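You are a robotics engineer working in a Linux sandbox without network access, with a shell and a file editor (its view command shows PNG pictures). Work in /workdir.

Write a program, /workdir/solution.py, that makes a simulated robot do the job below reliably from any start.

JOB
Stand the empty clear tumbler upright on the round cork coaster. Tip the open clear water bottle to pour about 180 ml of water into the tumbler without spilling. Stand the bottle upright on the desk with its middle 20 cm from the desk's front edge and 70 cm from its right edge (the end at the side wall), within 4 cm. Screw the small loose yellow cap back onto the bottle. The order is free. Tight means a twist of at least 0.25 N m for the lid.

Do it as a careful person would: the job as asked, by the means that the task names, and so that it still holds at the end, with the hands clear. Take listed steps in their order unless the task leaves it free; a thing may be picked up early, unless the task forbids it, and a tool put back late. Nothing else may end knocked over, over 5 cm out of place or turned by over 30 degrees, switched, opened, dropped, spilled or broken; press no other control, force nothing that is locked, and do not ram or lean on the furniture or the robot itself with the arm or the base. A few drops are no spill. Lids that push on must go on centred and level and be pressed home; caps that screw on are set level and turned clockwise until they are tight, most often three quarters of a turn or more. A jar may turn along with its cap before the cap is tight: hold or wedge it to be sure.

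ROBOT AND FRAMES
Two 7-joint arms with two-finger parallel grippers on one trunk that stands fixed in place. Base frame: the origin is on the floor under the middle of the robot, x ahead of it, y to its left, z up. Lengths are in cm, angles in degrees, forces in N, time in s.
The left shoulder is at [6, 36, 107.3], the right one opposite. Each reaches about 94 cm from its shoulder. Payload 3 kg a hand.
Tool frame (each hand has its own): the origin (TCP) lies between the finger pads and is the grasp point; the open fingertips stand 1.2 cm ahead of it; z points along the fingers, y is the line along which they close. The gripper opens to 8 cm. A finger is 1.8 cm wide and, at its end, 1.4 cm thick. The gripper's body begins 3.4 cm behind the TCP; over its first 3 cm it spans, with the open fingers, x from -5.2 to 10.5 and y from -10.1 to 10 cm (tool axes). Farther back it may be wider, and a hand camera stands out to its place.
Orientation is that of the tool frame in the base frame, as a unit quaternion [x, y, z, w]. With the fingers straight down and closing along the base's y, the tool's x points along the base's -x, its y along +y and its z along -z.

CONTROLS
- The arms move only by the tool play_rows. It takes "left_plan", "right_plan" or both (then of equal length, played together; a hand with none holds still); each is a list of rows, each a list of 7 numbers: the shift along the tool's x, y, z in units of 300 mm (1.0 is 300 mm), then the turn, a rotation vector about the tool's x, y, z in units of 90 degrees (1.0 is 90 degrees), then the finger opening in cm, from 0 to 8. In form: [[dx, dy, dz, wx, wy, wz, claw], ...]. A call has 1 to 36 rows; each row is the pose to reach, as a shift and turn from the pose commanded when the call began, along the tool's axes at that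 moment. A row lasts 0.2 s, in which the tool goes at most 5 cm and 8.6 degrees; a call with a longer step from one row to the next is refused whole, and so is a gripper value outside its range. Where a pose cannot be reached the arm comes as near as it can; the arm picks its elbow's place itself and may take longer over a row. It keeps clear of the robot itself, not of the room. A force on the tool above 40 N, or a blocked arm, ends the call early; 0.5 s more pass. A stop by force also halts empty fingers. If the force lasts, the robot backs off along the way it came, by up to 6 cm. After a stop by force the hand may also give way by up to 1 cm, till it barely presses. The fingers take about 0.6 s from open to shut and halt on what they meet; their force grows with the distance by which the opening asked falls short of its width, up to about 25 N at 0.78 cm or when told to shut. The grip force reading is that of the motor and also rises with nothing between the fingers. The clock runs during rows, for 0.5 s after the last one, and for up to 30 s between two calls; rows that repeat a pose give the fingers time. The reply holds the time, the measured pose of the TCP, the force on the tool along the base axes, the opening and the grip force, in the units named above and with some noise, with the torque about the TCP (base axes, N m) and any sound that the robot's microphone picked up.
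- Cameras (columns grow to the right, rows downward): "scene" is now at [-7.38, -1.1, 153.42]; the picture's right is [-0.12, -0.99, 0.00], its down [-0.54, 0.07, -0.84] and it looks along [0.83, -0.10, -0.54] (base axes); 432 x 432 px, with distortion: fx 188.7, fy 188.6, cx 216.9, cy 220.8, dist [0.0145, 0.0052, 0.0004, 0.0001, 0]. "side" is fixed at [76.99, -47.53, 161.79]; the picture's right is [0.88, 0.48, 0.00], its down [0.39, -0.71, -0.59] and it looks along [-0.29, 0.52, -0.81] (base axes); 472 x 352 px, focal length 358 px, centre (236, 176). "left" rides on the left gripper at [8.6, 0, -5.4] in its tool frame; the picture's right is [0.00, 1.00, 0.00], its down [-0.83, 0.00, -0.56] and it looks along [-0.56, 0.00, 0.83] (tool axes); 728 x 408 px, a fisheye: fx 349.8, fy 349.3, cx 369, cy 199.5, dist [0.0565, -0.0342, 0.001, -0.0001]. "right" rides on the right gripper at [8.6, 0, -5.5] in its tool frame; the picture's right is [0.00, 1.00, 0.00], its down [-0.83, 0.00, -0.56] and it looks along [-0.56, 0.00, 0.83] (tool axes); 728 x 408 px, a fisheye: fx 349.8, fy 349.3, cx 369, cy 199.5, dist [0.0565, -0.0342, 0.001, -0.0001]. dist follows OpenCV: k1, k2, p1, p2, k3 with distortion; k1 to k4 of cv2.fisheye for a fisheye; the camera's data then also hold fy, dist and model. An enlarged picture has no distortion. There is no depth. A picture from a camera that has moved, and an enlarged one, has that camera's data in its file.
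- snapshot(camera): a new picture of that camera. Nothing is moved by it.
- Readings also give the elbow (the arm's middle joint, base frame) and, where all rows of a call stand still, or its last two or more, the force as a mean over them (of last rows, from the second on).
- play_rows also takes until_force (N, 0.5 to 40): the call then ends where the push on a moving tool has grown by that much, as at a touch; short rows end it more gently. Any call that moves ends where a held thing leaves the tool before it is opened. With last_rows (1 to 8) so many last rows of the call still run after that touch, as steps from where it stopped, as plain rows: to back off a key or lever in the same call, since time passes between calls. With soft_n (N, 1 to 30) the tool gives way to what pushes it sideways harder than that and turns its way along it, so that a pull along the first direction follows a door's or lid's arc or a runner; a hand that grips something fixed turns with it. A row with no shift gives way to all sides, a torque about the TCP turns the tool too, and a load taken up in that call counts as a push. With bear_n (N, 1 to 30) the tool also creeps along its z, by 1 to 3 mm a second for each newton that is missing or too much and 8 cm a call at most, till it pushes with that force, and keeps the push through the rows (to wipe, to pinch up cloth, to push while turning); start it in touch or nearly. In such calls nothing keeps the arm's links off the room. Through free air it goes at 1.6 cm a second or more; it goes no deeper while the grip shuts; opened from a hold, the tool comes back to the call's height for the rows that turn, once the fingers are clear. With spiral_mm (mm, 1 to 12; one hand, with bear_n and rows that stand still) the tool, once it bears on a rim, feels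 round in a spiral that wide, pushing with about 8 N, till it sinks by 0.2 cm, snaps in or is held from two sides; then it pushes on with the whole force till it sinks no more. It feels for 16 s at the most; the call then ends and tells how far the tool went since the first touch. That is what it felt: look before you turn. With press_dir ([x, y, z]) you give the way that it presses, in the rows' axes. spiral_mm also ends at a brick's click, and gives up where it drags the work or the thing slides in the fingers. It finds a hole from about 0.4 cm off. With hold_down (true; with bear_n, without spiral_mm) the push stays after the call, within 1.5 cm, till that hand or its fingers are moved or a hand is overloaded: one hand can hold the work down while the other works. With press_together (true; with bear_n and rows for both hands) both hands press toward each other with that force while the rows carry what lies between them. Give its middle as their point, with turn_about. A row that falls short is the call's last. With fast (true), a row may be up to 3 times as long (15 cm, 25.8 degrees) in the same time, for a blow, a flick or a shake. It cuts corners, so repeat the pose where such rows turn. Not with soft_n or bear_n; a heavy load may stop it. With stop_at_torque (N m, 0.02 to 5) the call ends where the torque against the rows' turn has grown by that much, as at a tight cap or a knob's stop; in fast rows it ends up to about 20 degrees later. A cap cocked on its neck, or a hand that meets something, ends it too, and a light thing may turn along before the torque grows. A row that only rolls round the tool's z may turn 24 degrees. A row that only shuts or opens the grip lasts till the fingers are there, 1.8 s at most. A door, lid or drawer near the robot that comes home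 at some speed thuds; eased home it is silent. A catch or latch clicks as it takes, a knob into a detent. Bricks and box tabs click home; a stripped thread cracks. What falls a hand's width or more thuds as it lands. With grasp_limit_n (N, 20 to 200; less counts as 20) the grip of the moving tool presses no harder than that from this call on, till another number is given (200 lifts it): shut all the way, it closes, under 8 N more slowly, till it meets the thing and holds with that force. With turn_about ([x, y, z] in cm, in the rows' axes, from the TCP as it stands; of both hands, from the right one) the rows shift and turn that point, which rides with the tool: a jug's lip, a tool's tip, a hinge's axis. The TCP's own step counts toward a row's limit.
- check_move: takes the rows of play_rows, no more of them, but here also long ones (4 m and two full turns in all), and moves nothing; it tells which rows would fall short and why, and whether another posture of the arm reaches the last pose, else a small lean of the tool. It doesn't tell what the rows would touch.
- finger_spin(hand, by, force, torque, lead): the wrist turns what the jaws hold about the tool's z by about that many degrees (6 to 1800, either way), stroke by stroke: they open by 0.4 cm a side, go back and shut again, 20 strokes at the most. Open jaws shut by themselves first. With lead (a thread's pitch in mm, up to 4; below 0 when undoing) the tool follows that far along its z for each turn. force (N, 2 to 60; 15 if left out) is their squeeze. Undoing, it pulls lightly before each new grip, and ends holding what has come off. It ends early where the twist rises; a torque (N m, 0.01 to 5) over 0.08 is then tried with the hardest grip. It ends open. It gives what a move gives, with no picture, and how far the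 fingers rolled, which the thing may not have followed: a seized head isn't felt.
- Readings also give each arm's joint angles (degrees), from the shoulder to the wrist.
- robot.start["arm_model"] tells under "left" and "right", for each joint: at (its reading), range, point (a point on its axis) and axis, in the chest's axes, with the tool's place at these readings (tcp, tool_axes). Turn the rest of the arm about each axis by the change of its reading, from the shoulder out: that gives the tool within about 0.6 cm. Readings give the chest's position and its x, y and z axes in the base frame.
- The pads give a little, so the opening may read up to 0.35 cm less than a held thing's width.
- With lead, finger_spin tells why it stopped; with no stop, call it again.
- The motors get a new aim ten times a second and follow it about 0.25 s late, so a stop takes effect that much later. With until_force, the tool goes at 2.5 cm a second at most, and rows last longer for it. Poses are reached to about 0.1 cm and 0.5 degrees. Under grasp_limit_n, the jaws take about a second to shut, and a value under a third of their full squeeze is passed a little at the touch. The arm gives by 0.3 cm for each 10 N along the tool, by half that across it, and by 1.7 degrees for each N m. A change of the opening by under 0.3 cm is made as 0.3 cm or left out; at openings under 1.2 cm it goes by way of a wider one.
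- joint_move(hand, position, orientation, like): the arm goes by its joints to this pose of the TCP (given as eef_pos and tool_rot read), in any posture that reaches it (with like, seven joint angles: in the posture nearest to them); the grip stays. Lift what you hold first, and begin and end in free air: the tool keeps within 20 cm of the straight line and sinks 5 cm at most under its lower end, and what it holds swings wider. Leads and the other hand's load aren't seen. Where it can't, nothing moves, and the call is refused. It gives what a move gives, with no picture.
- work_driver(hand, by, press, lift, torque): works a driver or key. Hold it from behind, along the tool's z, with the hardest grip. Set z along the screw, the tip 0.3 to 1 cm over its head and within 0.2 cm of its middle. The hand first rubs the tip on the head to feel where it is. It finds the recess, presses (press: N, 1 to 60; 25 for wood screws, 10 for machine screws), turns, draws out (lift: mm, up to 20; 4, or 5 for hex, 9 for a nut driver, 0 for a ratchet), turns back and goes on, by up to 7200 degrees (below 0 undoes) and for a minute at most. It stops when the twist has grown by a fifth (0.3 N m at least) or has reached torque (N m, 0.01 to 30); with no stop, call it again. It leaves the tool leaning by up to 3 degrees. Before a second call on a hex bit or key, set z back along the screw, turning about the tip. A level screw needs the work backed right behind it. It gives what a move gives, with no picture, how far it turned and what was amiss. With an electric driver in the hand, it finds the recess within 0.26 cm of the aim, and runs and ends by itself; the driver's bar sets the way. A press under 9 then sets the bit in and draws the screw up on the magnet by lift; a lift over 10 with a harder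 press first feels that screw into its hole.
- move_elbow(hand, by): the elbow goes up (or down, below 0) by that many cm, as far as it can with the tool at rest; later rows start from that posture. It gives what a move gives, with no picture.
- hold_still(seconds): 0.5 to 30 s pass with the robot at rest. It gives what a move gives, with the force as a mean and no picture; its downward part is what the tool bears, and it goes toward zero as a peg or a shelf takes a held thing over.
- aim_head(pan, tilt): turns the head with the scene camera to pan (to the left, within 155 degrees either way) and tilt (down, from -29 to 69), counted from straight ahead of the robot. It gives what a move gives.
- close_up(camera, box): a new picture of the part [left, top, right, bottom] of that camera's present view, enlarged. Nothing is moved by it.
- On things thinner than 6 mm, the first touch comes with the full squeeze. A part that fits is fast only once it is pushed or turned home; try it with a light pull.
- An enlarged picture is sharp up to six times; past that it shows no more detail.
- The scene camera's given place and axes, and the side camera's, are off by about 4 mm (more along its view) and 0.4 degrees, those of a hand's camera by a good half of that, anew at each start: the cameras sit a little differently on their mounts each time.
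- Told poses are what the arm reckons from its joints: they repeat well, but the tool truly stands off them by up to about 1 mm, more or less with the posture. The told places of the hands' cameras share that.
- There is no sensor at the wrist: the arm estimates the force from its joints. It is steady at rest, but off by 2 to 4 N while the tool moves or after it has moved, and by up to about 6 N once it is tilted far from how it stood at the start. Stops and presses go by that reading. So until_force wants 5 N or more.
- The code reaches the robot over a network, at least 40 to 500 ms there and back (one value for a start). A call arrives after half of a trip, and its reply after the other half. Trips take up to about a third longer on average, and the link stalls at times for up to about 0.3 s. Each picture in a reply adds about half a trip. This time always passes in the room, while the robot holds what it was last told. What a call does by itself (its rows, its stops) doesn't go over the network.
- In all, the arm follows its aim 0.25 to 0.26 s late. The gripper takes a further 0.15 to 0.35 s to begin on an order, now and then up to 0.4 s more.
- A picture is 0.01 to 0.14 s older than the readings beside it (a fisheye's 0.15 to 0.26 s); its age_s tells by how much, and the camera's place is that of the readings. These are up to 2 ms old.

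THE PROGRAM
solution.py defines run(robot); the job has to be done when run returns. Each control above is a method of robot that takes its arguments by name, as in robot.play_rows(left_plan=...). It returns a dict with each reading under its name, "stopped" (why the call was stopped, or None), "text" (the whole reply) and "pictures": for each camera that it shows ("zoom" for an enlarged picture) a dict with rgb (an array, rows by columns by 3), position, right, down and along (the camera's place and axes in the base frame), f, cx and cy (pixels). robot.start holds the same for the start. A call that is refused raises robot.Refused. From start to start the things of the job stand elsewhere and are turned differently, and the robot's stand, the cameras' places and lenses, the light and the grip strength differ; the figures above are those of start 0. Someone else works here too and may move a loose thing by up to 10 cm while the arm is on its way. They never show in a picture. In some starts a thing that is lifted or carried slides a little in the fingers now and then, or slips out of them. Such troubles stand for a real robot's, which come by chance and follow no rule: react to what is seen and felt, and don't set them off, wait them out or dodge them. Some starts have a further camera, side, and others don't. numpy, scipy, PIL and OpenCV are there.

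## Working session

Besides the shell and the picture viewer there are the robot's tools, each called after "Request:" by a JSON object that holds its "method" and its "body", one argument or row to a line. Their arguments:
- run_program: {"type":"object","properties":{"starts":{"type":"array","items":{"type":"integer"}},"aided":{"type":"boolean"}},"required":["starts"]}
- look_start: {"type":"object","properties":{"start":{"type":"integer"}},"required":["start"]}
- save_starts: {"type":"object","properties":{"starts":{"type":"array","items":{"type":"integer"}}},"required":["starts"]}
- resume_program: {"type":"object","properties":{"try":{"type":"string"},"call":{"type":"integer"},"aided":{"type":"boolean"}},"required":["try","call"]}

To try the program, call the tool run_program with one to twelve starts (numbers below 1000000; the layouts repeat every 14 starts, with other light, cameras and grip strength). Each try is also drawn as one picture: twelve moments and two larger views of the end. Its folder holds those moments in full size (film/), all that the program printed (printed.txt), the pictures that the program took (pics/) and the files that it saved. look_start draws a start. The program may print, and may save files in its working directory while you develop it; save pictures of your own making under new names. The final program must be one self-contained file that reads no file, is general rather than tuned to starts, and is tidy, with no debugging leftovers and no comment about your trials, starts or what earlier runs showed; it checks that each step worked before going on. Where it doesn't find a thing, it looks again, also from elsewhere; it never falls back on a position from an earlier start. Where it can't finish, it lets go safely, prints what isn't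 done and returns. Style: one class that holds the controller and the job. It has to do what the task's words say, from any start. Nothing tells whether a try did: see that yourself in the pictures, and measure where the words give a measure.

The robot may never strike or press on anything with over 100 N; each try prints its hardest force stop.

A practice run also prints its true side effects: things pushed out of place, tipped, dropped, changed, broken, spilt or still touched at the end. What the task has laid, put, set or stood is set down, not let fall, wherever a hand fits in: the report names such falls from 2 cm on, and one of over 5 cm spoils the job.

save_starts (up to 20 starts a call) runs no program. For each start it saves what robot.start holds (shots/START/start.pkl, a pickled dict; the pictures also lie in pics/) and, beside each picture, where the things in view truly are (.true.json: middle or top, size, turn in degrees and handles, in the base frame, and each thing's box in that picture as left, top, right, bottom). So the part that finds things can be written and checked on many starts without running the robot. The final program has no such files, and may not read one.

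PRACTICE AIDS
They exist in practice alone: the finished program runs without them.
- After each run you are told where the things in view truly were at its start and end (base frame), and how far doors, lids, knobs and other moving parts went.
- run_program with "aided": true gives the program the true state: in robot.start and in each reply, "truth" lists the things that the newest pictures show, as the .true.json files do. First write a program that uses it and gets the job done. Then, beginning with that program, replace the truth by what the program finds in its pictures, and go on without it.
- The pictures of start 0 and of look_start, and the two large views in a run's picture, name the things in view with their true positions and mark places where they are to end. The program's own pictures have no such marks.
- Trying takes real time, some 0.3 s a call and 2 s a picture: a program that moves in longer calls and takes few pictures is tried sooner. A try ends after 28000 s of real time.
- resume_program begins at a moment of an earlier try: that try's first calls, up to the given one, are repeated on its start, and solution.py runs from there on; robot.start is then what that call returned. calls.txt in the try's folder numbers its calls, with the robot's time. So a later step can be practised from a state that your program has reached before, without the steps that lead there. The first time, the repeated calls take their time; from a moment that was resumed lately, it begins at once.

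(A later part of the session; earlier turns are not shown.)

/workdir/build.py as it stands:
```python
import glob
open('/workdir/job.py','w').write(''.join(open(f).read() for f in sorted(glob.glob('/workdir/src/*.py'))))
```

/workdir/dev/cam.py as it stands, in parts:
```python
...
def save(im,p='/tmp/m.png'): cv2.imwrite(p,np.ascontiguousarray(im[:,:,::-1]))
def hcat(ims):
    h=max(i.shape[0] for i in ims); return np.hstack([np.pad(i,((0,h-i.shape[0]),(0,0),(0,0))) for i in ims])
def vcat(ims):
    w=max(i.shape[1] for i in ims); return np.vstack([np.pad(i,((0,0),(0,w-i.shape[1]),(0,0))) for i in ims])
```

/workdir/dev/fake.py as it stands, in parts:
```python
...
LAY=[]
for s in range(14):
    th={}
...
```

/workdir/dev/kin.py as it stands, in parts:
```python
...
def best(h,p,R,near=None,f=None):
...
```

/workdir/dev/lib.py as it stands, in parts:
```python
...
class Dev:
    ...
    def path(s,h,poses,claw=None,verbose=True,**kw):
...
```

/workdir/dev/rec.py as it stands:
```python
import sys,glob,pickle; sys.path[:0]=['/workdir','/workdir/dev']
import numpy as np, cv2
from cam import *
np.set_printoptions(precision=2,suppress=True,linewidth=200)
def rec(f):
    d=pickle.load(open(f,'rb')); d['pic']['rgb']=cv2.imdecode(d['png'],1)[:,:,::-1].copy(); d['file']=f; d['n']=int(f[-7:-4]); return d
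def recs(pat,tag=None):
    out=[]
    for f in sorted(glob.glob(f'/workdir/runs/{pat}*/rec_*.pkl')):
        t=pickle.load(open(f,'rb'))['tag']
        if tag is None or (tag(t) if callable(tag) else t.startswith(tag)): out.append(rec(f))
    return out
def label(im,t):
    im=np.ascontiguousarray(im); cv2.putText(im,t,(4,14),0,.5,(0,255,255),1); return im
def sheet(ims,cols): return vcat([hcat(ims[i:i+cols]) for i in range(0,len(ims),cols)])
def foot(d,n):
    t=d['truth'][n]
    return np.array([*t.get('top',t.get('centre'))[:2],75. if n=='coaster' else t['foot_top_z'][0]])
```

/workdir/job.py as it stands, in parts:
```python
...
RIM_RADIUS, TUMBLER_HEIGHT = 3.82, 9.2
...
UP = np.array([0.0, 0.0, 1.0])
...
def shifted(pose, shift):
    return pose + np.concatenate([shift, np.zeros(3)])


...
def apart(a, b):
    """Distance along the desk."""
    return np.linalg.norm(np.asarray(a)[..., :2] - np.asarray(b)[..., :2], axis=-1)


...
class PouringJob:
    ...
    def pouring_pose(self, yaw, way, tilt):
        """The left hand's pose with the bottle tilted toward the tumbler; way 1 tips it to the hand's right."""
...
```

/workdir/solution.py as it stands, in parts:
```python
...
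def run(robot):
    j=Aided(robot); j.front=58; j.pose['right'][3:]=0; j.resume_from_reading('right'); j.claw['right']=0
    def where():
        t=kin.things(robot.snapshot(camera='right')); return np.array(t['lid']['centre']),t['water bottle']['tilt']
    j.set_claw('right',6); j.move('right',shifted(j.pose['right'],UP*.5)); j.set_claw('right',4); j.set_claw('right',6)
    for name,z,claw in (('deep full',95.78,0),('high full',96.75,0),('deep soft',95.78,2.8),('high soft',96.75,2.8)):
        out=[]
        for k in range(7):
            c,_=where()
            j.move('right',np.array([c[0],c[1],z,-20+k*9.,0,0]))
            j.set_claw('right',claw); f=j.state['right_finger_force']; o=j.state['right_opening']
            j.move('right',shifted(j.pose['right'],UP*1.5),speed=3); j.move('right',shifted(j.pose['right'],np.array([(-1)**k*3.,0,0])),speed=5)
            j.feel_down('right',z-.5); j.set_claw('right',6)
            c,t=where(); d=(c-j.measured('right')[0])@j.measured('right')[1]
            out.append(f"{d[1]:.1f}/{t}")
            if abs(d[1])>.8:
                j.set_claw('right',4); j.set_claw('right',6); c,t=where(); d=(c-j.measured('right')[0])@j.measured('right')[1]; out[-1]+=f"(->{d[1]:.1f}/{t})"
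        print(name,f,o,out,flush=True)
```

```bash
cd /workdir; python3 - <<'E'
s=open('solution.py').read()
s=s.replace("(('deep full',95.78,0),('high full',96.75,0),('deep soft',95.78,2.8),('high soft',96.75,2.8))","(('high full',96.75,0),('deep soft',95.78,2.8),('deep full',95.78,0))").replace("range(7)","range(14)").replace("-20+k*9.","-20+k*4.3")
s=s.replace("shifted(j.pose['right'],np.array([(-1)**k*3.,0,0]))","np.array([73+(-1)**k*1.5,-14,*j.pose['right'][2:]])")
open('solution.py','w').write(s)
E
```

```text
(no output)
```

Request:
{"method": "resume_program", "body": {
  "try": "runs/015_start1",
  "call": 139,
  "aided": true
}}

```text
start 1: the program ran to its end; ended at 786 s after 388 calls; force stops 0; side effects: bottle/cap is still touched; picture: runs/019_start1/film.png
truly, at the start (base frame, cm): tumbler middle [78.2, -21.9, 79.6], turned -76.0 degrees; coaster top [63.7, 13.7, 75.6], turned 26.0 degrees; water bottle middle [80.1, 9.4, 85.6], turned -75.0 degrees; desk top [100.5, -2.0, 75.0], turned -90.0 degrees; coaster middle [63.7, 13.7, 75.3], turned 26.0 degrees; lid middle [69.0, 1.7, 75.6], turned -90.0 degrees
truly, at the end (base frame, cm): tumbler middle [63.7, 14.2, 80.2], turned -75.0 degrees; coaster top [63.7, 13.7, 75.6], turned 26.0 degrees; water bottle middle [71.7, -14.3, 85.8], turned 40.0 degrees; desk top [100.5, -2.0, 75.0], turned -90.0 degrees; lid middle [72.3, -15.2, 96.1], turned 90.0 degrees; pen middle [92.0, -15.3, 75.5], turned -20.0 degrees; pencil middle [94.0, -21.3, 75.4], turned -8.0 degrees; coaster middle [63.7, 13.7, 75.3], turned 26.0 degrees; index card middle [98.0, 1.0, 75.0], its own corners [[93.9, 7.1, 75.0], [94.5, -5.5, 75.0], [102.1, -5.1, 75.0], [101.5, 7.5, 75.0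]], 100% lying open; desk right drawer middle [80.5, -39.7, 63.3], slid to 0.0 (shut 0.0, open 38.0)
truly, parts that move: desk right drawer slides from 0 (shut) to 380 (open) mm: 0 at the start, 0 to 0 on the way, 0 at the end
high full 29.2 3.06 ['0.0/0', '0.2/0', '0.1/0', '0.2/0', '0.2/0', '0.2/0', '0.2/0', '0.0/0', '-0.1/0', '-0.0/0', '0.1/0', '-0.0/0', '-0.0/0', '-0.3/0']
deep soft 11.6 3.06 ['0.2/0', '-0.0/0', '-0.1/0', '-0.1/0', '-1.4/4(->-0.0/0)', '-0.1/0', '0.2/0', '-0.0/0', '0.0/0', '0.0/0', '-0.1/0', '-0.0/0', '1.4/4(->-0.4/0)', '-0.2/0']
deep full 28.7 3.06 ['-1.5/4(->-1.5/4)', '-1.5/4(->-1.5/4)', '-1.5/6(->-1.5/5)', '-1.4/5(->-1.4/5)', '-1.5/6(->-1.4/6)', '-1.4/5(->-1.5/5)', '-1.5/5(->-1.5/5)', '-1.4/6(->-1.4/6)', '-1.4/5(->-1.4/5)', '-1.5/6(->-1.4/5)', '-1.4/6(->-1.4/6)', '-1.5/6(->-1.5/6)', '-1.5/6(->-1.5/6)', '-1.5/6(->-1.5/6)']
```

```bash
cd /workdir; python3 - <<'E'
import sys; sys.path.insert(0,'/workdir/dev')
from rec import *
R=[d for d in recs('015_start9') if 160<d['n']<178]
for d in R: print(d['n'],d['tag'],d['truth']['bottle']['centre'],d['truth']['bottle']['tilt'],d['pose']['left'],d['pose']['right'])
E
sed -n 164,174p runs/015_start9/calls.txt
```

```text
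161 neckzoom [63.9, 14.0, 85.6] 0 [ 63.68  14.25  84.05 -45.    90.   180.  ] [ 63.89  14.01  96.86 -49.9    0.     0.  ]
163 neck [63.9, 14.0, 85.6] 0 [ 63.68  14.25  84.05 -45.    90.   180.  ] [63.84 14.   96.71 69.64  0.    0.  ]
164 neckzoom [63.9, 14.0, 85.6] 0 [ 63.68  14.25  84.05 -45.    90.   180.  ] [63.84 14.   96.71 69.64  0.    0.  ]
174 look bottle [62.7, 14.1, 85.6] 0 [ 66.  34. 116. -45.  90. 180.] [ 63.9   14.   108.78  70.    12.     0.  ]
176 look bottle [62.7, 14.1, 85.6] 0 [ 66.  34. 116. -45.  90. 180.] [ 62.7   14.1  100.28  70.    12.     0.  ]
164 304.9 s close_up
165 306.7 s play_rows
166 308.0 s play_rows
167 309.3 s play_rows
168 311.4 s play_rows
169 313.3 s play_rows
170 315.0 s play_rows
171 317.6 s play_rows
172 319.1 s play_rows
173 321.1 s play_rows
174 321.4 s snapshot
```

```bash
cd /workdir
python3 - <<'E'
import sys; sys.path.insert(0,'/workdir/dev')
from rec import *
R=[d for d in recs('01[45]',lambda t:t in('survey','look bottle')) if d['n']<5 and d['camera']=='right' or d['tag']=='look bottle' and d['camera']=='left']
rows=[]
for d in R[:3]+[r for r in R if 'start13' in r['file']]+[r for r in R if 'start9' in r['file']][:2]:
    im=d['pic']['rgb']; f=im.astype(np.float32)+8; r,g,b=f[...,0],f[...,1],f[...,2]
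    yel=1-b/np.minimum(r,g); gre=(g-r)/(g+r)
    sp=np.sqrt(np.maximum(cv2.cornerMinEigenVal(np.log(f.sum(2)),5,ksize=3),0))
    u=lambda a,lo,hi:np.repeat(np.clip((a-lo)/(hi-lo)*255,0,255).astype(np.uint8)[...,None],3,2)
    rows.append(cv2.resize(hcat([im,u(yel,0,1),u(gre,-.3,.3),u(sp,0,.04)]),None,fx=.68,fy=.68,interpolation=cv2.INTER_AREA))
save(vcat(rows[:7]))
E
```

```text
(no output)
```

View /tmp/m.png

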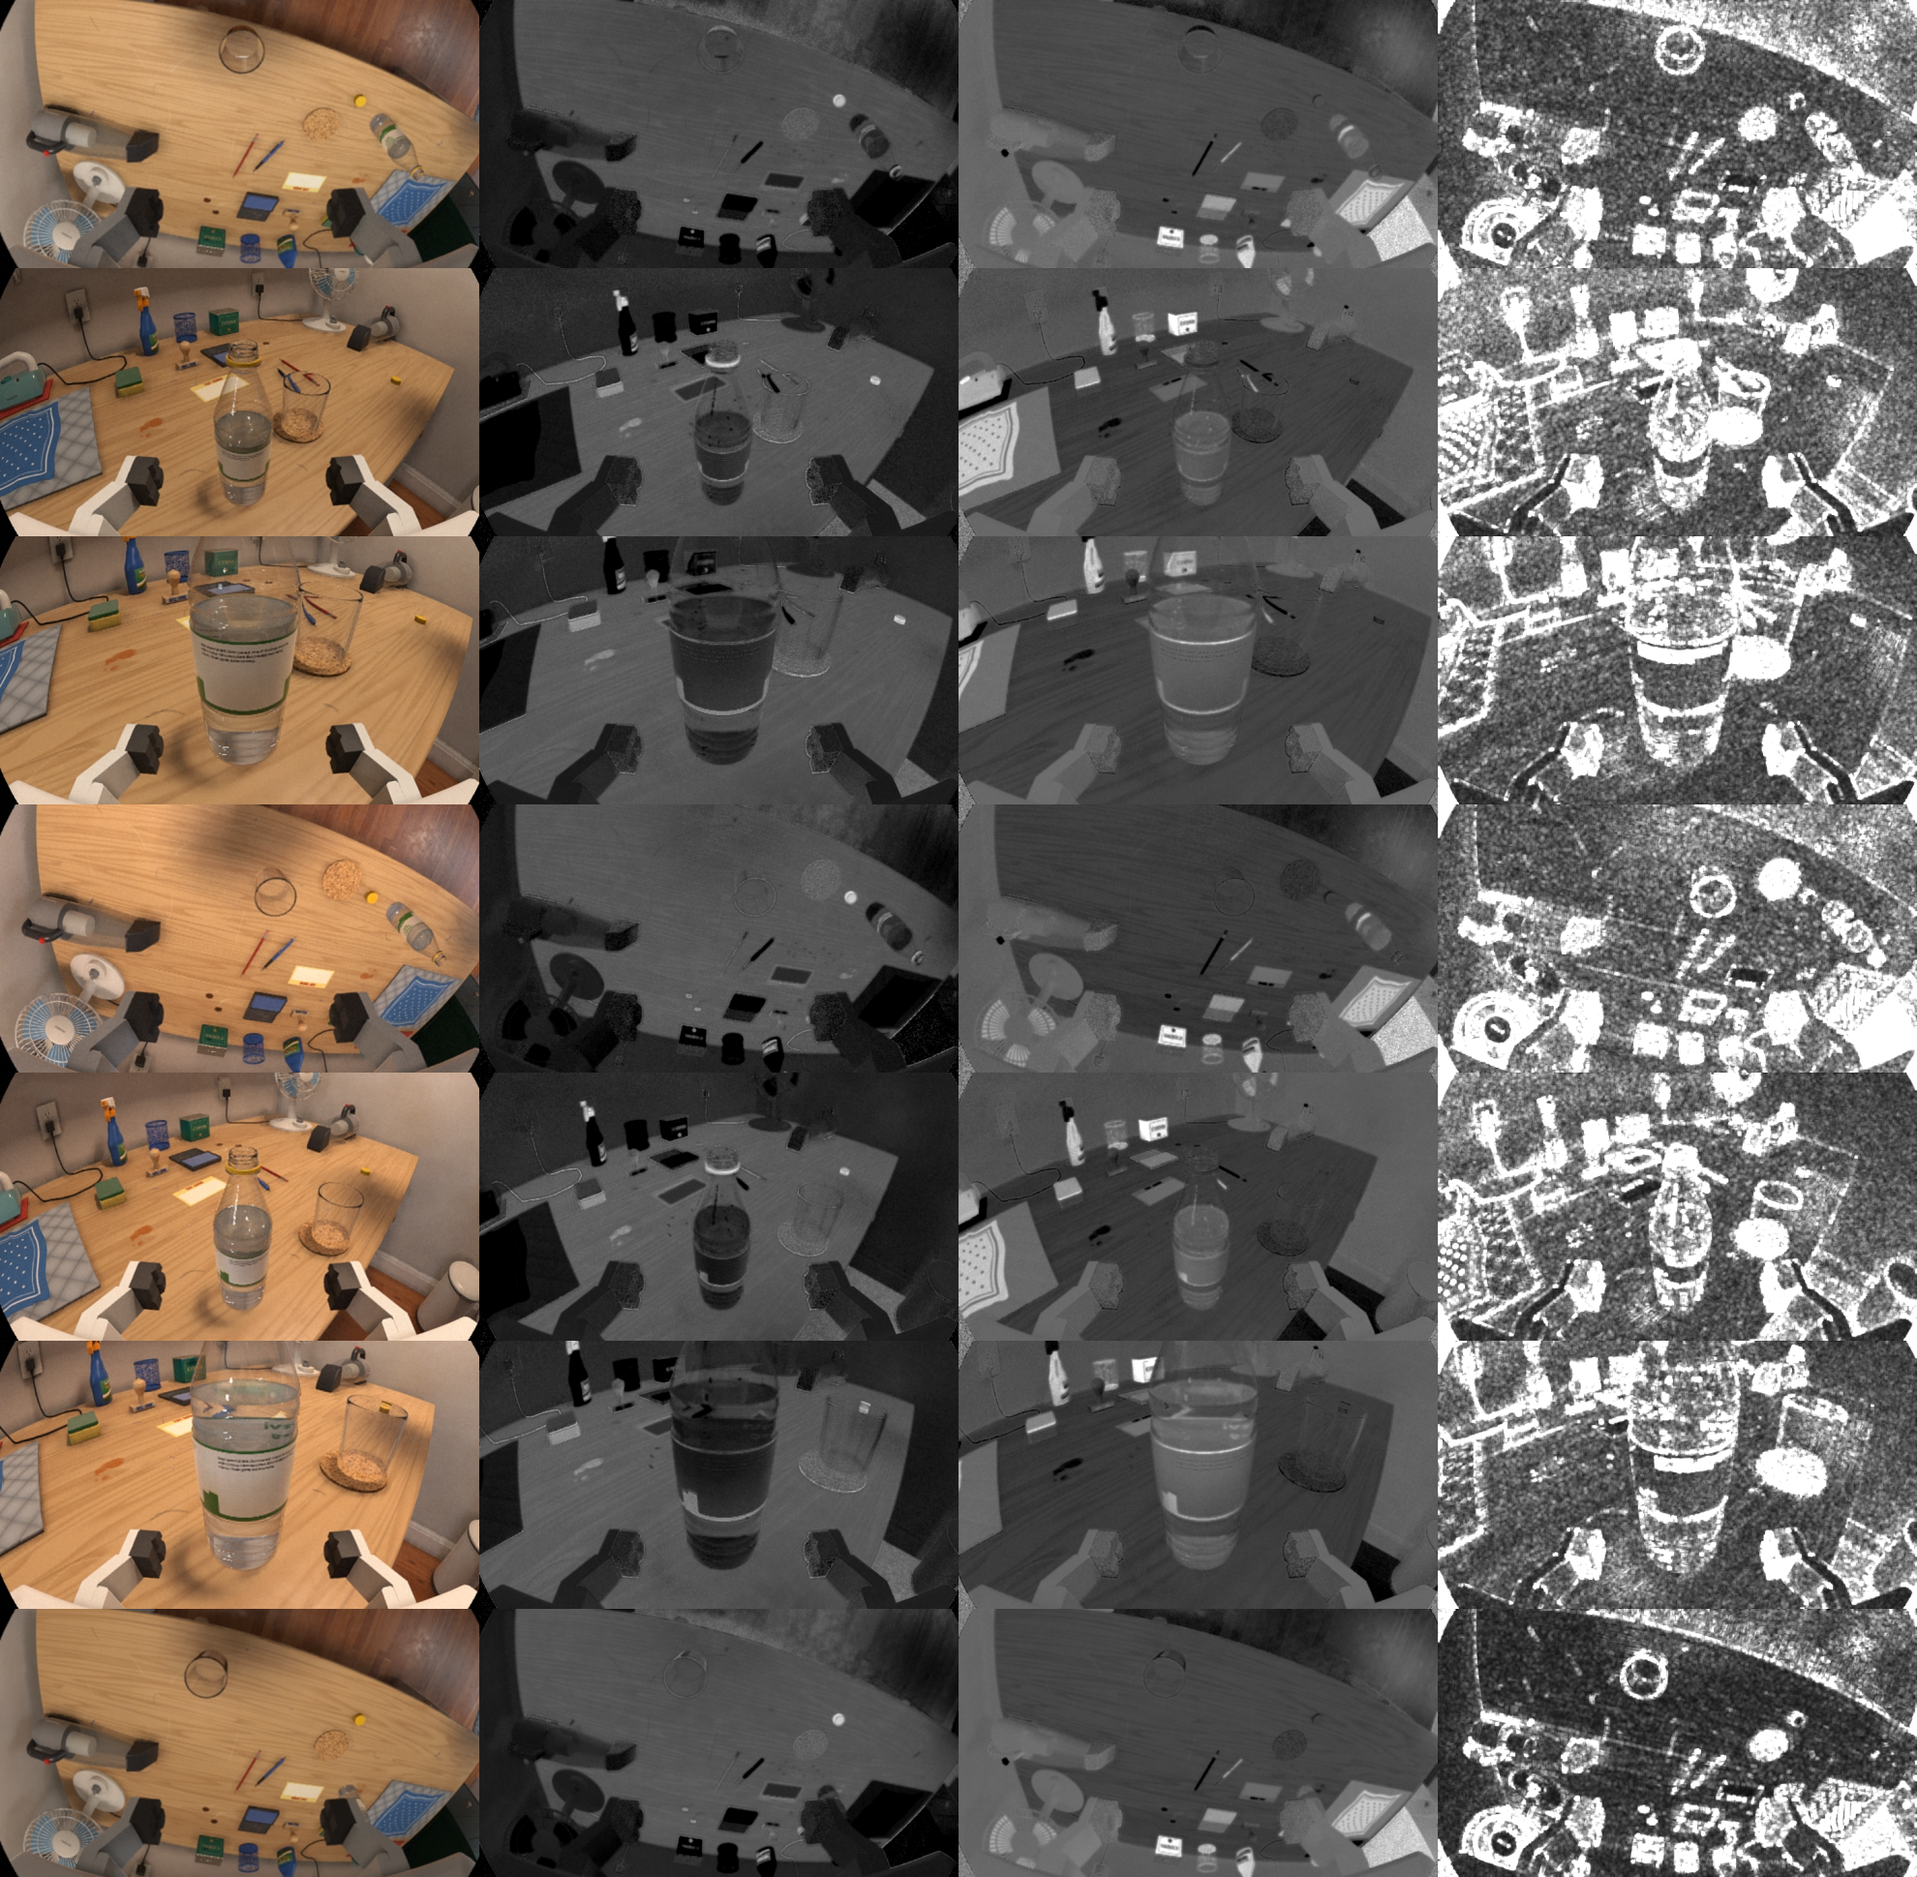

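```bash
cd /workdir; cat > src/b_vision.py <<'E'


def arc(radius, height, first, last, count=16):
    """Part of a circle about a thing's axis, as rows of: toward the camera, across, up."""
    angle = np.radians(np.linspace(first, last, count))
    return np.stack([radius * np.cos(angle), radius * np.sin(angle), np.full(count, height)], axis=1)


def flank(radius, side, low, high):
    """The left or right outline of a cylinder, in the same terms."""
    return np.linspace(*[[0.12 * radius, side * radius, z] for z in (low, high)[::side]], 6)


# What each thing looks like: channel, kind of contour, its points, its breadth and a clear contrast.
CAP_CUES = [("yellow", "edge", arc(1.5, 1.27, 100, 260), 0.15, 0.15),
            ("yellow", "edge", arc(1.52, 0.07, -80, 80), 0.15, 0.15)]
COLLAR_CUES = [("yellow", "line", arc(1.48, 20.05, -90, 90), 0.35, 0.1)]
LABEL_CUES = [("green", "line", arc(3.2, 11.0, -65, 65), 0.4, 0.03),
              ("green", "edge", arc(3.2, 6.25, -65, 65), 0.12, 0.05),
              ("yellow", "rise", flank(3.2, 1, 8.0, 10.8), 0.35, 0.05),
              ("yellow", "rise", flank(3.2, -1, 8.0, 10.8), 0.35, 0.05)]
CUES = {
    "cap": CAP_CUES,
    "bottle": COLLAR_CUES + LABEL_CUES,
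    "tumbler": [("dark", "line", arc(RIM_RADIUS, 9.1, 0, 350, 36), 0.35, 0.15)],
    "coaster": [("speckle", "edge", arc(5.0, 0.5, 0, 345, 24), 1.0, 0.4),
                ("speckle", "area", arc(2.5, 0.6, 0, 315, 8), 1.0, 0.4),
                ("green", "rise", arc(5.0, 0.6, 100, 260), 0.35, 0.02),
                ("dark", "edge", arc(5.0, 0.0, -80, 80), 0.3, 0.1)],
}


def project(picture, points):
    """The pixels at which points of the base frame appear."""
    axes = np.array([picture["right"], picture["down"], picture["along"]], np.float32)
    x, y, z = np.moveaxis((points - picture["position"]).astype(np.float32) @ axes.T, -1, 0)
    if picture.get("model") == "fisheye":
        radius = np.hypot(x, y) + 1e-6
        angle = np.minimum(np.arctan2(radius, z), 1.3)
        scale = angle * np.polyval(np.float32([*picture["dist"][::-1], 1]), angle * angle) / radius
    else:
        scale = 1 / np.maximum(z, 1e-3)
    return np.stack([picture["cx"] + picture["f"] * scale * x,
                     picture["cy"] + picture.get("fy", picture["f"]) * scale * y], axis=-1)


def sample(image, pixels):
    """Values of an image at a grid of pixels; not a number outside it."""
    parts = [cv2.remap(image, part, None, cv2.INTER_LINEAR, borderValue=(np.nan,) * 3)
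             for part in np.array_split(pixels.astype(np.float32), 1 + len(pixels) // 30000)]
    return np.concatenate(parts)


def channel(picture, name):
    """A picture's yellowness, greenness, darkness or speckle; all of them are blind to shade."""
    if name not in picture:
        rgb = cv2.GaussianBlur(picture["rgb"].astype(np.float32), (0, 0), max(0.6, picture["f"] / 900)) + 8
        red, green, blue = np.moveaxis(rgb, -1, 0)
        if name == "yellow":
            picture[name] = 1 - blue / np.minimum(red, green)
        elif name == "green":
            picture[name] = (green - red) / (green + red)
        elif name == "dark":
            picture[name] = -np.log(red + green + blue)
        else:
            energy = np.log(np.maximum(cv2.cornerMinEigenVal(channel(picture, "dark"), 5), 1e-7)) / 2
            warm = (channel(picture, "yellow") > 0.17) & (channel(picture, "green") < -0.05)
            picture[name] = cv2.GaussianBlur(np.clip(energy - np.median(energy[warm]), 0, 1.5) * warm, (0, 0), 1.5)
    return picture[name]


def match(picture, cues, feet):
    """How well the picture shows a thing's contours if it stands at each of the feet, from 0 to 1."""
    sight = picture["position"] - feet
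    toward = sight * [1, 1, 0] / apart(picture["position"], feet)[:, None]
    axes = np.stack([toward, np.cross(UP, toward), np.broadcast_to(UP, feet.shape)], axis=1)
    scores = []
    for name, kind, contour, breadth, clear in cues:
        image, pixels = channel(picture, name), project(picture, feet[:, None] + contour @ axes)
        outward = np.gradient(pixels, axis=1)[..., ::-1] * np.float32([-1, 1])
        size = np.maximum(1.3, breadth * picture["f"] / np.linalg.norm(sight - UP * contour[0, 2], axis=1))
        outward *= (size[:, None] / (np.linalg.norm(outward, axis=2) + 1e-6))[..., None]
        inner, outer = sample(image, pixels - outward), sample(image, pixels + outward)
        if kind == "line":
            contrast = sample(image, pixels) - np.maximum(inner, outer)
        else:
            contrast = {"edge": inner - outer, "rise": outer - inner, "area": inner}[kind]
        contrast = np.nan_to_num(contrast).clip(-clear / 2, None)
        scores.append(contrast / (np.abs(contrast) + clear))
    return np.hstack(scores).mean(axis=1)


def grid(middle, reach, step):
    """Points that fill a box about the middle."""
    lines = [np.arange(-math.ceil(half / step), math.ceil(half / step) + 1) * step for half in reach]
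    return middle + np.stack(np.meshgrid(*lines, indexing="ij"), axis=-1).reshape(-1, 3)


def best_foot(pictures, cues, feet, step, fine=0.04):
    """The foot, among those given and the finer points near them, at which the pictures show the contours best."""
    spread = np.ptp(feet, axis=0) > 0
    while True:
        scores = sum(match(picture, cues, feet) for picture in pictures)
        if step < fine * 1.5:
            return feet[np.argmax(scores)], scores.max()
        feet = np.vstack([grid(foot, spread * step, step / 2) for foot in feet[np.argsort(-scores)[:8]]])
        step /= 2
E
python3 build.py
cat > dev/evalv.py <<'E'
import sys; sys.path.insert(0,'/workdir/dev')
from rec import *
import job,time
from job import *
def cases(pat,name):
    for d in recs(pat,lambda t:t.startswith(('survey','look'))):
        t=d['truth'][name]
        if not t or name not in d['place'] and d['n']>5 or (t.get('tilt') or 0)>3: continue
        f=foot(d,name) if name in d['seen'] or name not in d['place'] else d['place'][name]
        if name=='cap' and (f[2]>77 or (name not in d['seen'] and 'cap' not in d['tag'] and d['n']>5)): continue
        if f[2]>77: continue
        yield d,f
def ev(pat,name,only=None):
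    for d,f in cases(pat,name):
        if only and not only(d): continue
        p=d['pic']; front=d['truth']['desk']['top'][0]-42.5; t=time.time()
        G=grid(np.array([front+22,-10,f[2]]),(21,44,0),.4); s=match(p,CUES[name],G)
        near=apart(G,f)<2.5
        b,sc=best_foot([p],CUES[name],G[near],.4); fb,fs=best_foot([p],CUES[name],G[apart(G,f)>4][np.argsort(-s[apart(G,f)>4])[:30]],.4)
        u=project(p,f+UP*{'tumbler':9,'bottle':9}.get(name,0))
        print(f"{d['file'][14:-4]:22s}{d['camera'][0]} {d['tag'][:20]:20s} d{np.linalg.norm(p['position']-f):3.0f} px{u.round()} err{(b-f)[:2]} s{sc:.2f} false{fs:.2f}@{fb[:2].round()}",'<<<' if fs>sc-.08 else '')
if __name__=='__main__': ev(sys.argv[1],sys.argv[2])
E
(OMP_NUM_THREADS=1 python3 dev/evalv.py '01[45]' cap > /tmp/a.txt & OMP_NUM_THREADS=1 python3 dev/evalv.py '01[45]' tumbler >/tmp/b.txt; wait); cat /tmp/a.txt | cut -c1-140
```

```text
014_start0/rec_003    l survey               d 58 px[249. 131.] err[-0.1  0. ] s0.58 false0.30@[83. 10.] 
014_start0/rec_004    r survey               d 61 px[543. 153.] err[-0.45  0.1 ] s0.63 false0.32@[98. 33.] 
014_start0/rec_007    r look cap             d 18 px[368. 111.] err[-0.15 -0.15] s0.72 false0.35@[77. 29.] 
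014_start0/rec_009    r look cap             d 12 px[366. 218.] err[-0.15 -0.15] s0.71 false0.23@[97. 30.] 
014_start0/rec_023    r look cap             d 19 px[119. -90.] err[-3.  -1.4] s0.00 false0.34@[77. 29.] <<<
014_start0/rec_027    r look cap             d 19 px[368. 154.] err[-0.15 -0.1 ] s0.67 false0.25@[ 87. -10.] 
014_start0/rec_029    r look cap             d 13 px[368. 238.] err[-0.15 -0.15] s0.69 false0.28@[ 86. -10.] 
014_start0/rec_043    r look cap             d 18 px[273.  28.] err[-0.1  -0.05] s0.58 false0.25@[87. -5.] 
014_start0/rec_047    r look cap             d 19 px[367. 153.] err[-0.1  -0.15] s0.69 false0.35@[87. -5.] 
014_start0/rec_049    r look cap             d 13 px[368. 239.] err[-0.1 -0.1] s0.71 false0.33@[92. -7.] 
014_start0/rec_061    l look                 d 87 px[ 94. 209.] err[-0.2  -0.25] s0.64 false0.31@[83.  9.] 
014_start0/rec_064    r look tumbler         d 30 px[157. -16.] err[-0.3  0. ] s0.07 false0.28@[91. -7.] <<<
014_start0/rec_066    r look tumbler         d 23 px[84. -4.] err[-0.2  -0.15] s0.30 false0.33@[ 88. -12.] <<<
014_start0/rec_071    l look                 d 87 px[ 94. 209.] err[-0.2  -0.25] s0.63 false0.30@[83.  9.] 
014_start0/rec_073    r look coaster         d 33 px[ 293. -249.] err[-3.1 -1.1] s0.00 false0.30@[ 89. -11.] <<<
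014_start0/rec_080    r look tumbler coaster d 40 px[ 303. -251.] err[-3.1 -1.1] s0.00 false0.25@[92. 24.] <<<
014_start0/rec_094    r look tumbler         d 27 px[ 17. -89.] err[-3.1 -1.1] s0.00 false0.27@[72. 34.] <<<
014_start0/rec_136    r look cap             d 19 px[365. 156.] err[-0.4  0.2] s0.68 false0.40@[ 88. -12.] 
014_start0/rec_138    r look cap             d 13 px[365. 241.] err[-0.35  0.2 ] s0.71 false0.33@[89. -3.] 
015_start1/rec_003    l survey               d 62 px[221. 150.] err[ 0.05 -0.1 ] s0.54 false0.28@[ 99. -20.] 
015_start1/rec_004    r survey               d 59 px[510. 153.] err[-0.05 -0.7 ] s0.62 false0.27@[82. 10.] 
015_start1/rec_007    r look cap             d 19 px[369. 156.] err[-0.25 -0.4 ] s0.70 false0.26@[92. -2.] 
015_start1/rec_009    r look cap             d 13 px[369. 243.] err[-0.2 -0.3] s0.72 false0.22@[76.  6.] 
015_start1/rec_021    l look                 d 87 px[ 95. 209.] err[-0.15  0.  ] s0.61 false0.27@[81.  8.] 
015_start1/rec_024    r look tumbler         d 30 px[168. -19.] err[1.6  0.75] s0.02 false0.28@[ 86. -16.] <<<
015_start1/rec_026    r look tumbler         d 23 px[ 95. -10.] err[-0.05 -0.8 ] s0.23 false0.30@[ 92. -17.] <<<
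015_start1/rec_031    l look                 d 87 px[ 95. 209.] err[-0.1 -0.1] s0.58 false0.32@[ 78. -49.] 
015_start1/rec_054    r look tumbler         d 39 px[-23. -32.] err[-3.1 -1.1] s0.00 false0.29@[101.   4.] <<<
015_start1/rec_095    r look cap             d 19 px[368. 156.] err[-0.2 -0.4] s0.68 false0.31@[ 91. -11.] 
015_start1/rec_097    r look cap             d 13 px[368. 242.] err[-0.2 -0.3] s0.71 false0.26@[ 83. -17.] 
015_start13/rec_007   r look cap             d 20 px[376. 181.] err[-0.1 -0.5] s0.71 false0.30@[66. 27.] 
015_start13/rec_009   r look cap             d 13 px[372. 241.] err[-0.05 -0.5 ] s0.74 false0.20@[67. 22.] 
015_start13/rec_021   l look                 d 86 px[ 83. 192.] err[-0.2   0.35] s0.61 false0.23@[84. -8.] 
015_start13/rec_024   r look tumbler         d 29 px[ 278. -158.] err[-3.1 -1.1] s0.00 false0.34@[65. 31.] <<<
015_start13/rec_026   r look tumbler         d 22 px[ 239. -207.] err[-3.1 -1.1] s0.00 false0.31@[83. -9.] <<<
015_start13/rec_031   l look                 d 86 px[ 83. 192.] err[2.  1.6] s0.06 false0.31@[ 64. -49.] <<<
015_start13/rec_033   r look coaster         d 33 px[ 173. -211.] err[-3.1 -1.1] s0.00 false0.25@[60. 21.] <<<
015_start13/rec_040   r look tumbler coaster d 41 px[ 207. -226.] err[-3.1 -1.1] s0.00 false0.30@[70. 29.] <<<
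015_start13/rec_042   r look                 d 52 px[274.  77.] err[-0.25  0.2 ] s0.61 false0.27@[65. 24.] 
015_start13/rec_047   l look bottle          d 76 px[555. 154.] err[ 0.4 -0.6] s0.61 false0.42@[92. -8.] 
015_start13/rec_049   l look bottle          d 68 px[584. 110.] err[ 0.55 -1.  ] s0.46 false0.27@[ 86. -36.] 
015_start13/rec_054   r look tumbler         d 31 px[-29. -23.] err[-3.1 -1.1] s0.00 false0.35@[95. 33.] <<<
015_start13/rec_091   r look cap             d 19 px[371. 153.] err[-0.35  0.05] s0.68 false0.45@[ 85. -10.] 
015_start13/rec_093   r look cap             d 13 px[369. 238.] err[-0.35  0.05] s0.72 false0.29@[ 80. -10.] 
015_start2/rec_007    r look cap             d 18 px[368. 112.] err[-0.15  0.1 ] s0.70 false0.23@[101.  28.] 
015_start2/rec_009    r look cap             d 12 px[367. 217.] err[-0.15  0.2 ] s0.72 false0.28@[95. -3.] 
015_start2/rec_021    l look                 d 88 px[105. 224.] err[ 0.15 -1.2 ] s0.62 false0.30@[93. -4.] 
015_start2/rec_024    r look tumbler         d 26 px[ 220. -119.] err[-2.8 -2. ] s0.00 false0.27@[77. 22.] <<<
015_start2/rec_026    r look tumbler         d 19 px[ 154. -129.] err[-2.8 -2. ] s0.00 false0.27@[93. 27.] <<<
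015_start2/rec_031    l look                 d 88 px[105. 224.] err[0.65 3.  ] s0.12 false0.30@[103. -22.] <<<
015_start2/rec_033    r look coaster         d 34 px[ 11. 192.] err[-0.1  0.1] s0.45 false0.28@[ 94. -13.] 
015_start2/rec_039    r look tumbler coaster d 40 px[ 82. 110.] err[-0.15  0.1 ] s0.62 false0.22@[ 97. -14.] 
015_start2/rec_053    r look tumbler         d 19 px[ 167. -208.] err[-2.8 -2. ] s0.00 false0.31@[72. 23.] <<<
015_start2/rec_075    r look tumbler         d 19 px[ 169. -209.] err[-2.8 -2. ] s0.00 false0.32@[71. 26.] <<<
015_start2/rec_112    r look cap             d 19 px[363. 156.] err[-0.05  0.2 ] s0.66 false0.30@[ 99. -20.] 
015_start2/rec_114    r look cap             d 13 px[364. 243.] err[0.05 0.2 ] s0.70 false0.32@[84. -7.] 
015_start9/rec_003    l survey               d 58 px[262. 141.] err[-0.3  -0.75] s0.60 false0.29@[96. 21.] 
015_start9/rec_004    r survey               d 63 px[547. 165.] err[ 0.4  -0.45] s0.65 false0.29@[99. 33.] 
015_start9/rec_007    r look cap             d 19 px[372. 153.] err[ 0.1  -0.15] s0.69 false0.21@[100.  10.] 
015_start9/rec_009    r look cap             d 13 px[370. 240.] err[-0.05 -0.1 ] s0.70 false0.24@[86. 31.] 
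015_start9/rec_023    r look cap             d 32 px[107. 253.] err[-0.15  0.4 ] s0.66 false0.22@[100.   7.] 
015_start9/rec_027    r look cap             d 19 px[370. 152.] err[ 0.15 -0.1 ] s0.68 false0.28@[97. 31.] 
015_start9/rec_029    r look cap             d 13 px[370. 238.] err[ 0.  -0.1] s0.69 false0.29@[87. -8.] 
015_start9/rec_042    l look                 d 94 px[ 96. 237.] err[-0.3 -1.6] s0.62 false0.30@[96. 21.] 
015_start9/rec_045    r look tumbler         d 33 px[273. 181.] err[ 0.1 -0.1] s0.46 false0.29@[ 90. -10.] 
015_start9/rec_049    r look tumbler         d 32 px[338. 173.] err[ 0.05 -0.1 ] s0.67 false0.35@[ 90. -10.] 
015_start9/rec_051    r look tumbler         d 26 px[331. 248.] err[-0.1 -0.1] s0.69 false0.44@[93. -5.] 
015_start9/rec_056    l look                 d 94 px[ 96. 237.] err[-0.35 -1.65] s0.65 false0.31@[96. 20.] 
015_start9/rec_101    r look tumbler         d 37 px[-20. -37.] err[-2.8 -1.9] s0.00 false0.24@[101.  32.] <<<
015_start9/rec_139    r look cap             d 19 px[368. 156.] err[ 0.05 -0.05] s0.69 false0.46@[94. -6.] 
015_start9/rec_141    r look cap             d 13 px[369. 239.] err[-0.05 -0.1 ] s0.71 false0.34@[90. -2.] 
```

```bash
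cd /workdir; ls; ls dev src runs; wc -l src/*.py dev/*.py
```

```text
__pycache__
build.py
dev
job.py
pics
runs
shots
solution.py
src
start0
dev:
__pycache__
aided.py
batch.py
cam.py
evalv.py
fake.py
kin.py
lib.py
rec.py
track.py

runs:
002_start0
003_start0
004_start0
005_start0
006_start0
007_start0
008_start0
009_start0
010_start3
011_start0
012_start0
013_start0
014_start0
015_start1
015_start13
015_start2
015_start9
016_start2
017_start1
018_start1
019_start1

src:
a_head.py
b_vision.py
c_control.py
d_look.py
e_handle.py
f_job.py
g_rest.py
  138 src/a_head.py
  107 src/b_vision.py
  243 src/c_control.py
    0 src/d_look.py
  137 src/e_handle.py
  166 src/f_job.py
   97 src/g_rest.py
   67 dev/aided.py
   18 dev/batch.py
   37 dev/cam.py
   22 dev/evalv.py
   58 dev/fake.py
   59 dev/kin.py
   60 dev/lib.py
   18 dev/rec.py
   22 dev/track.py
 1249 total
```

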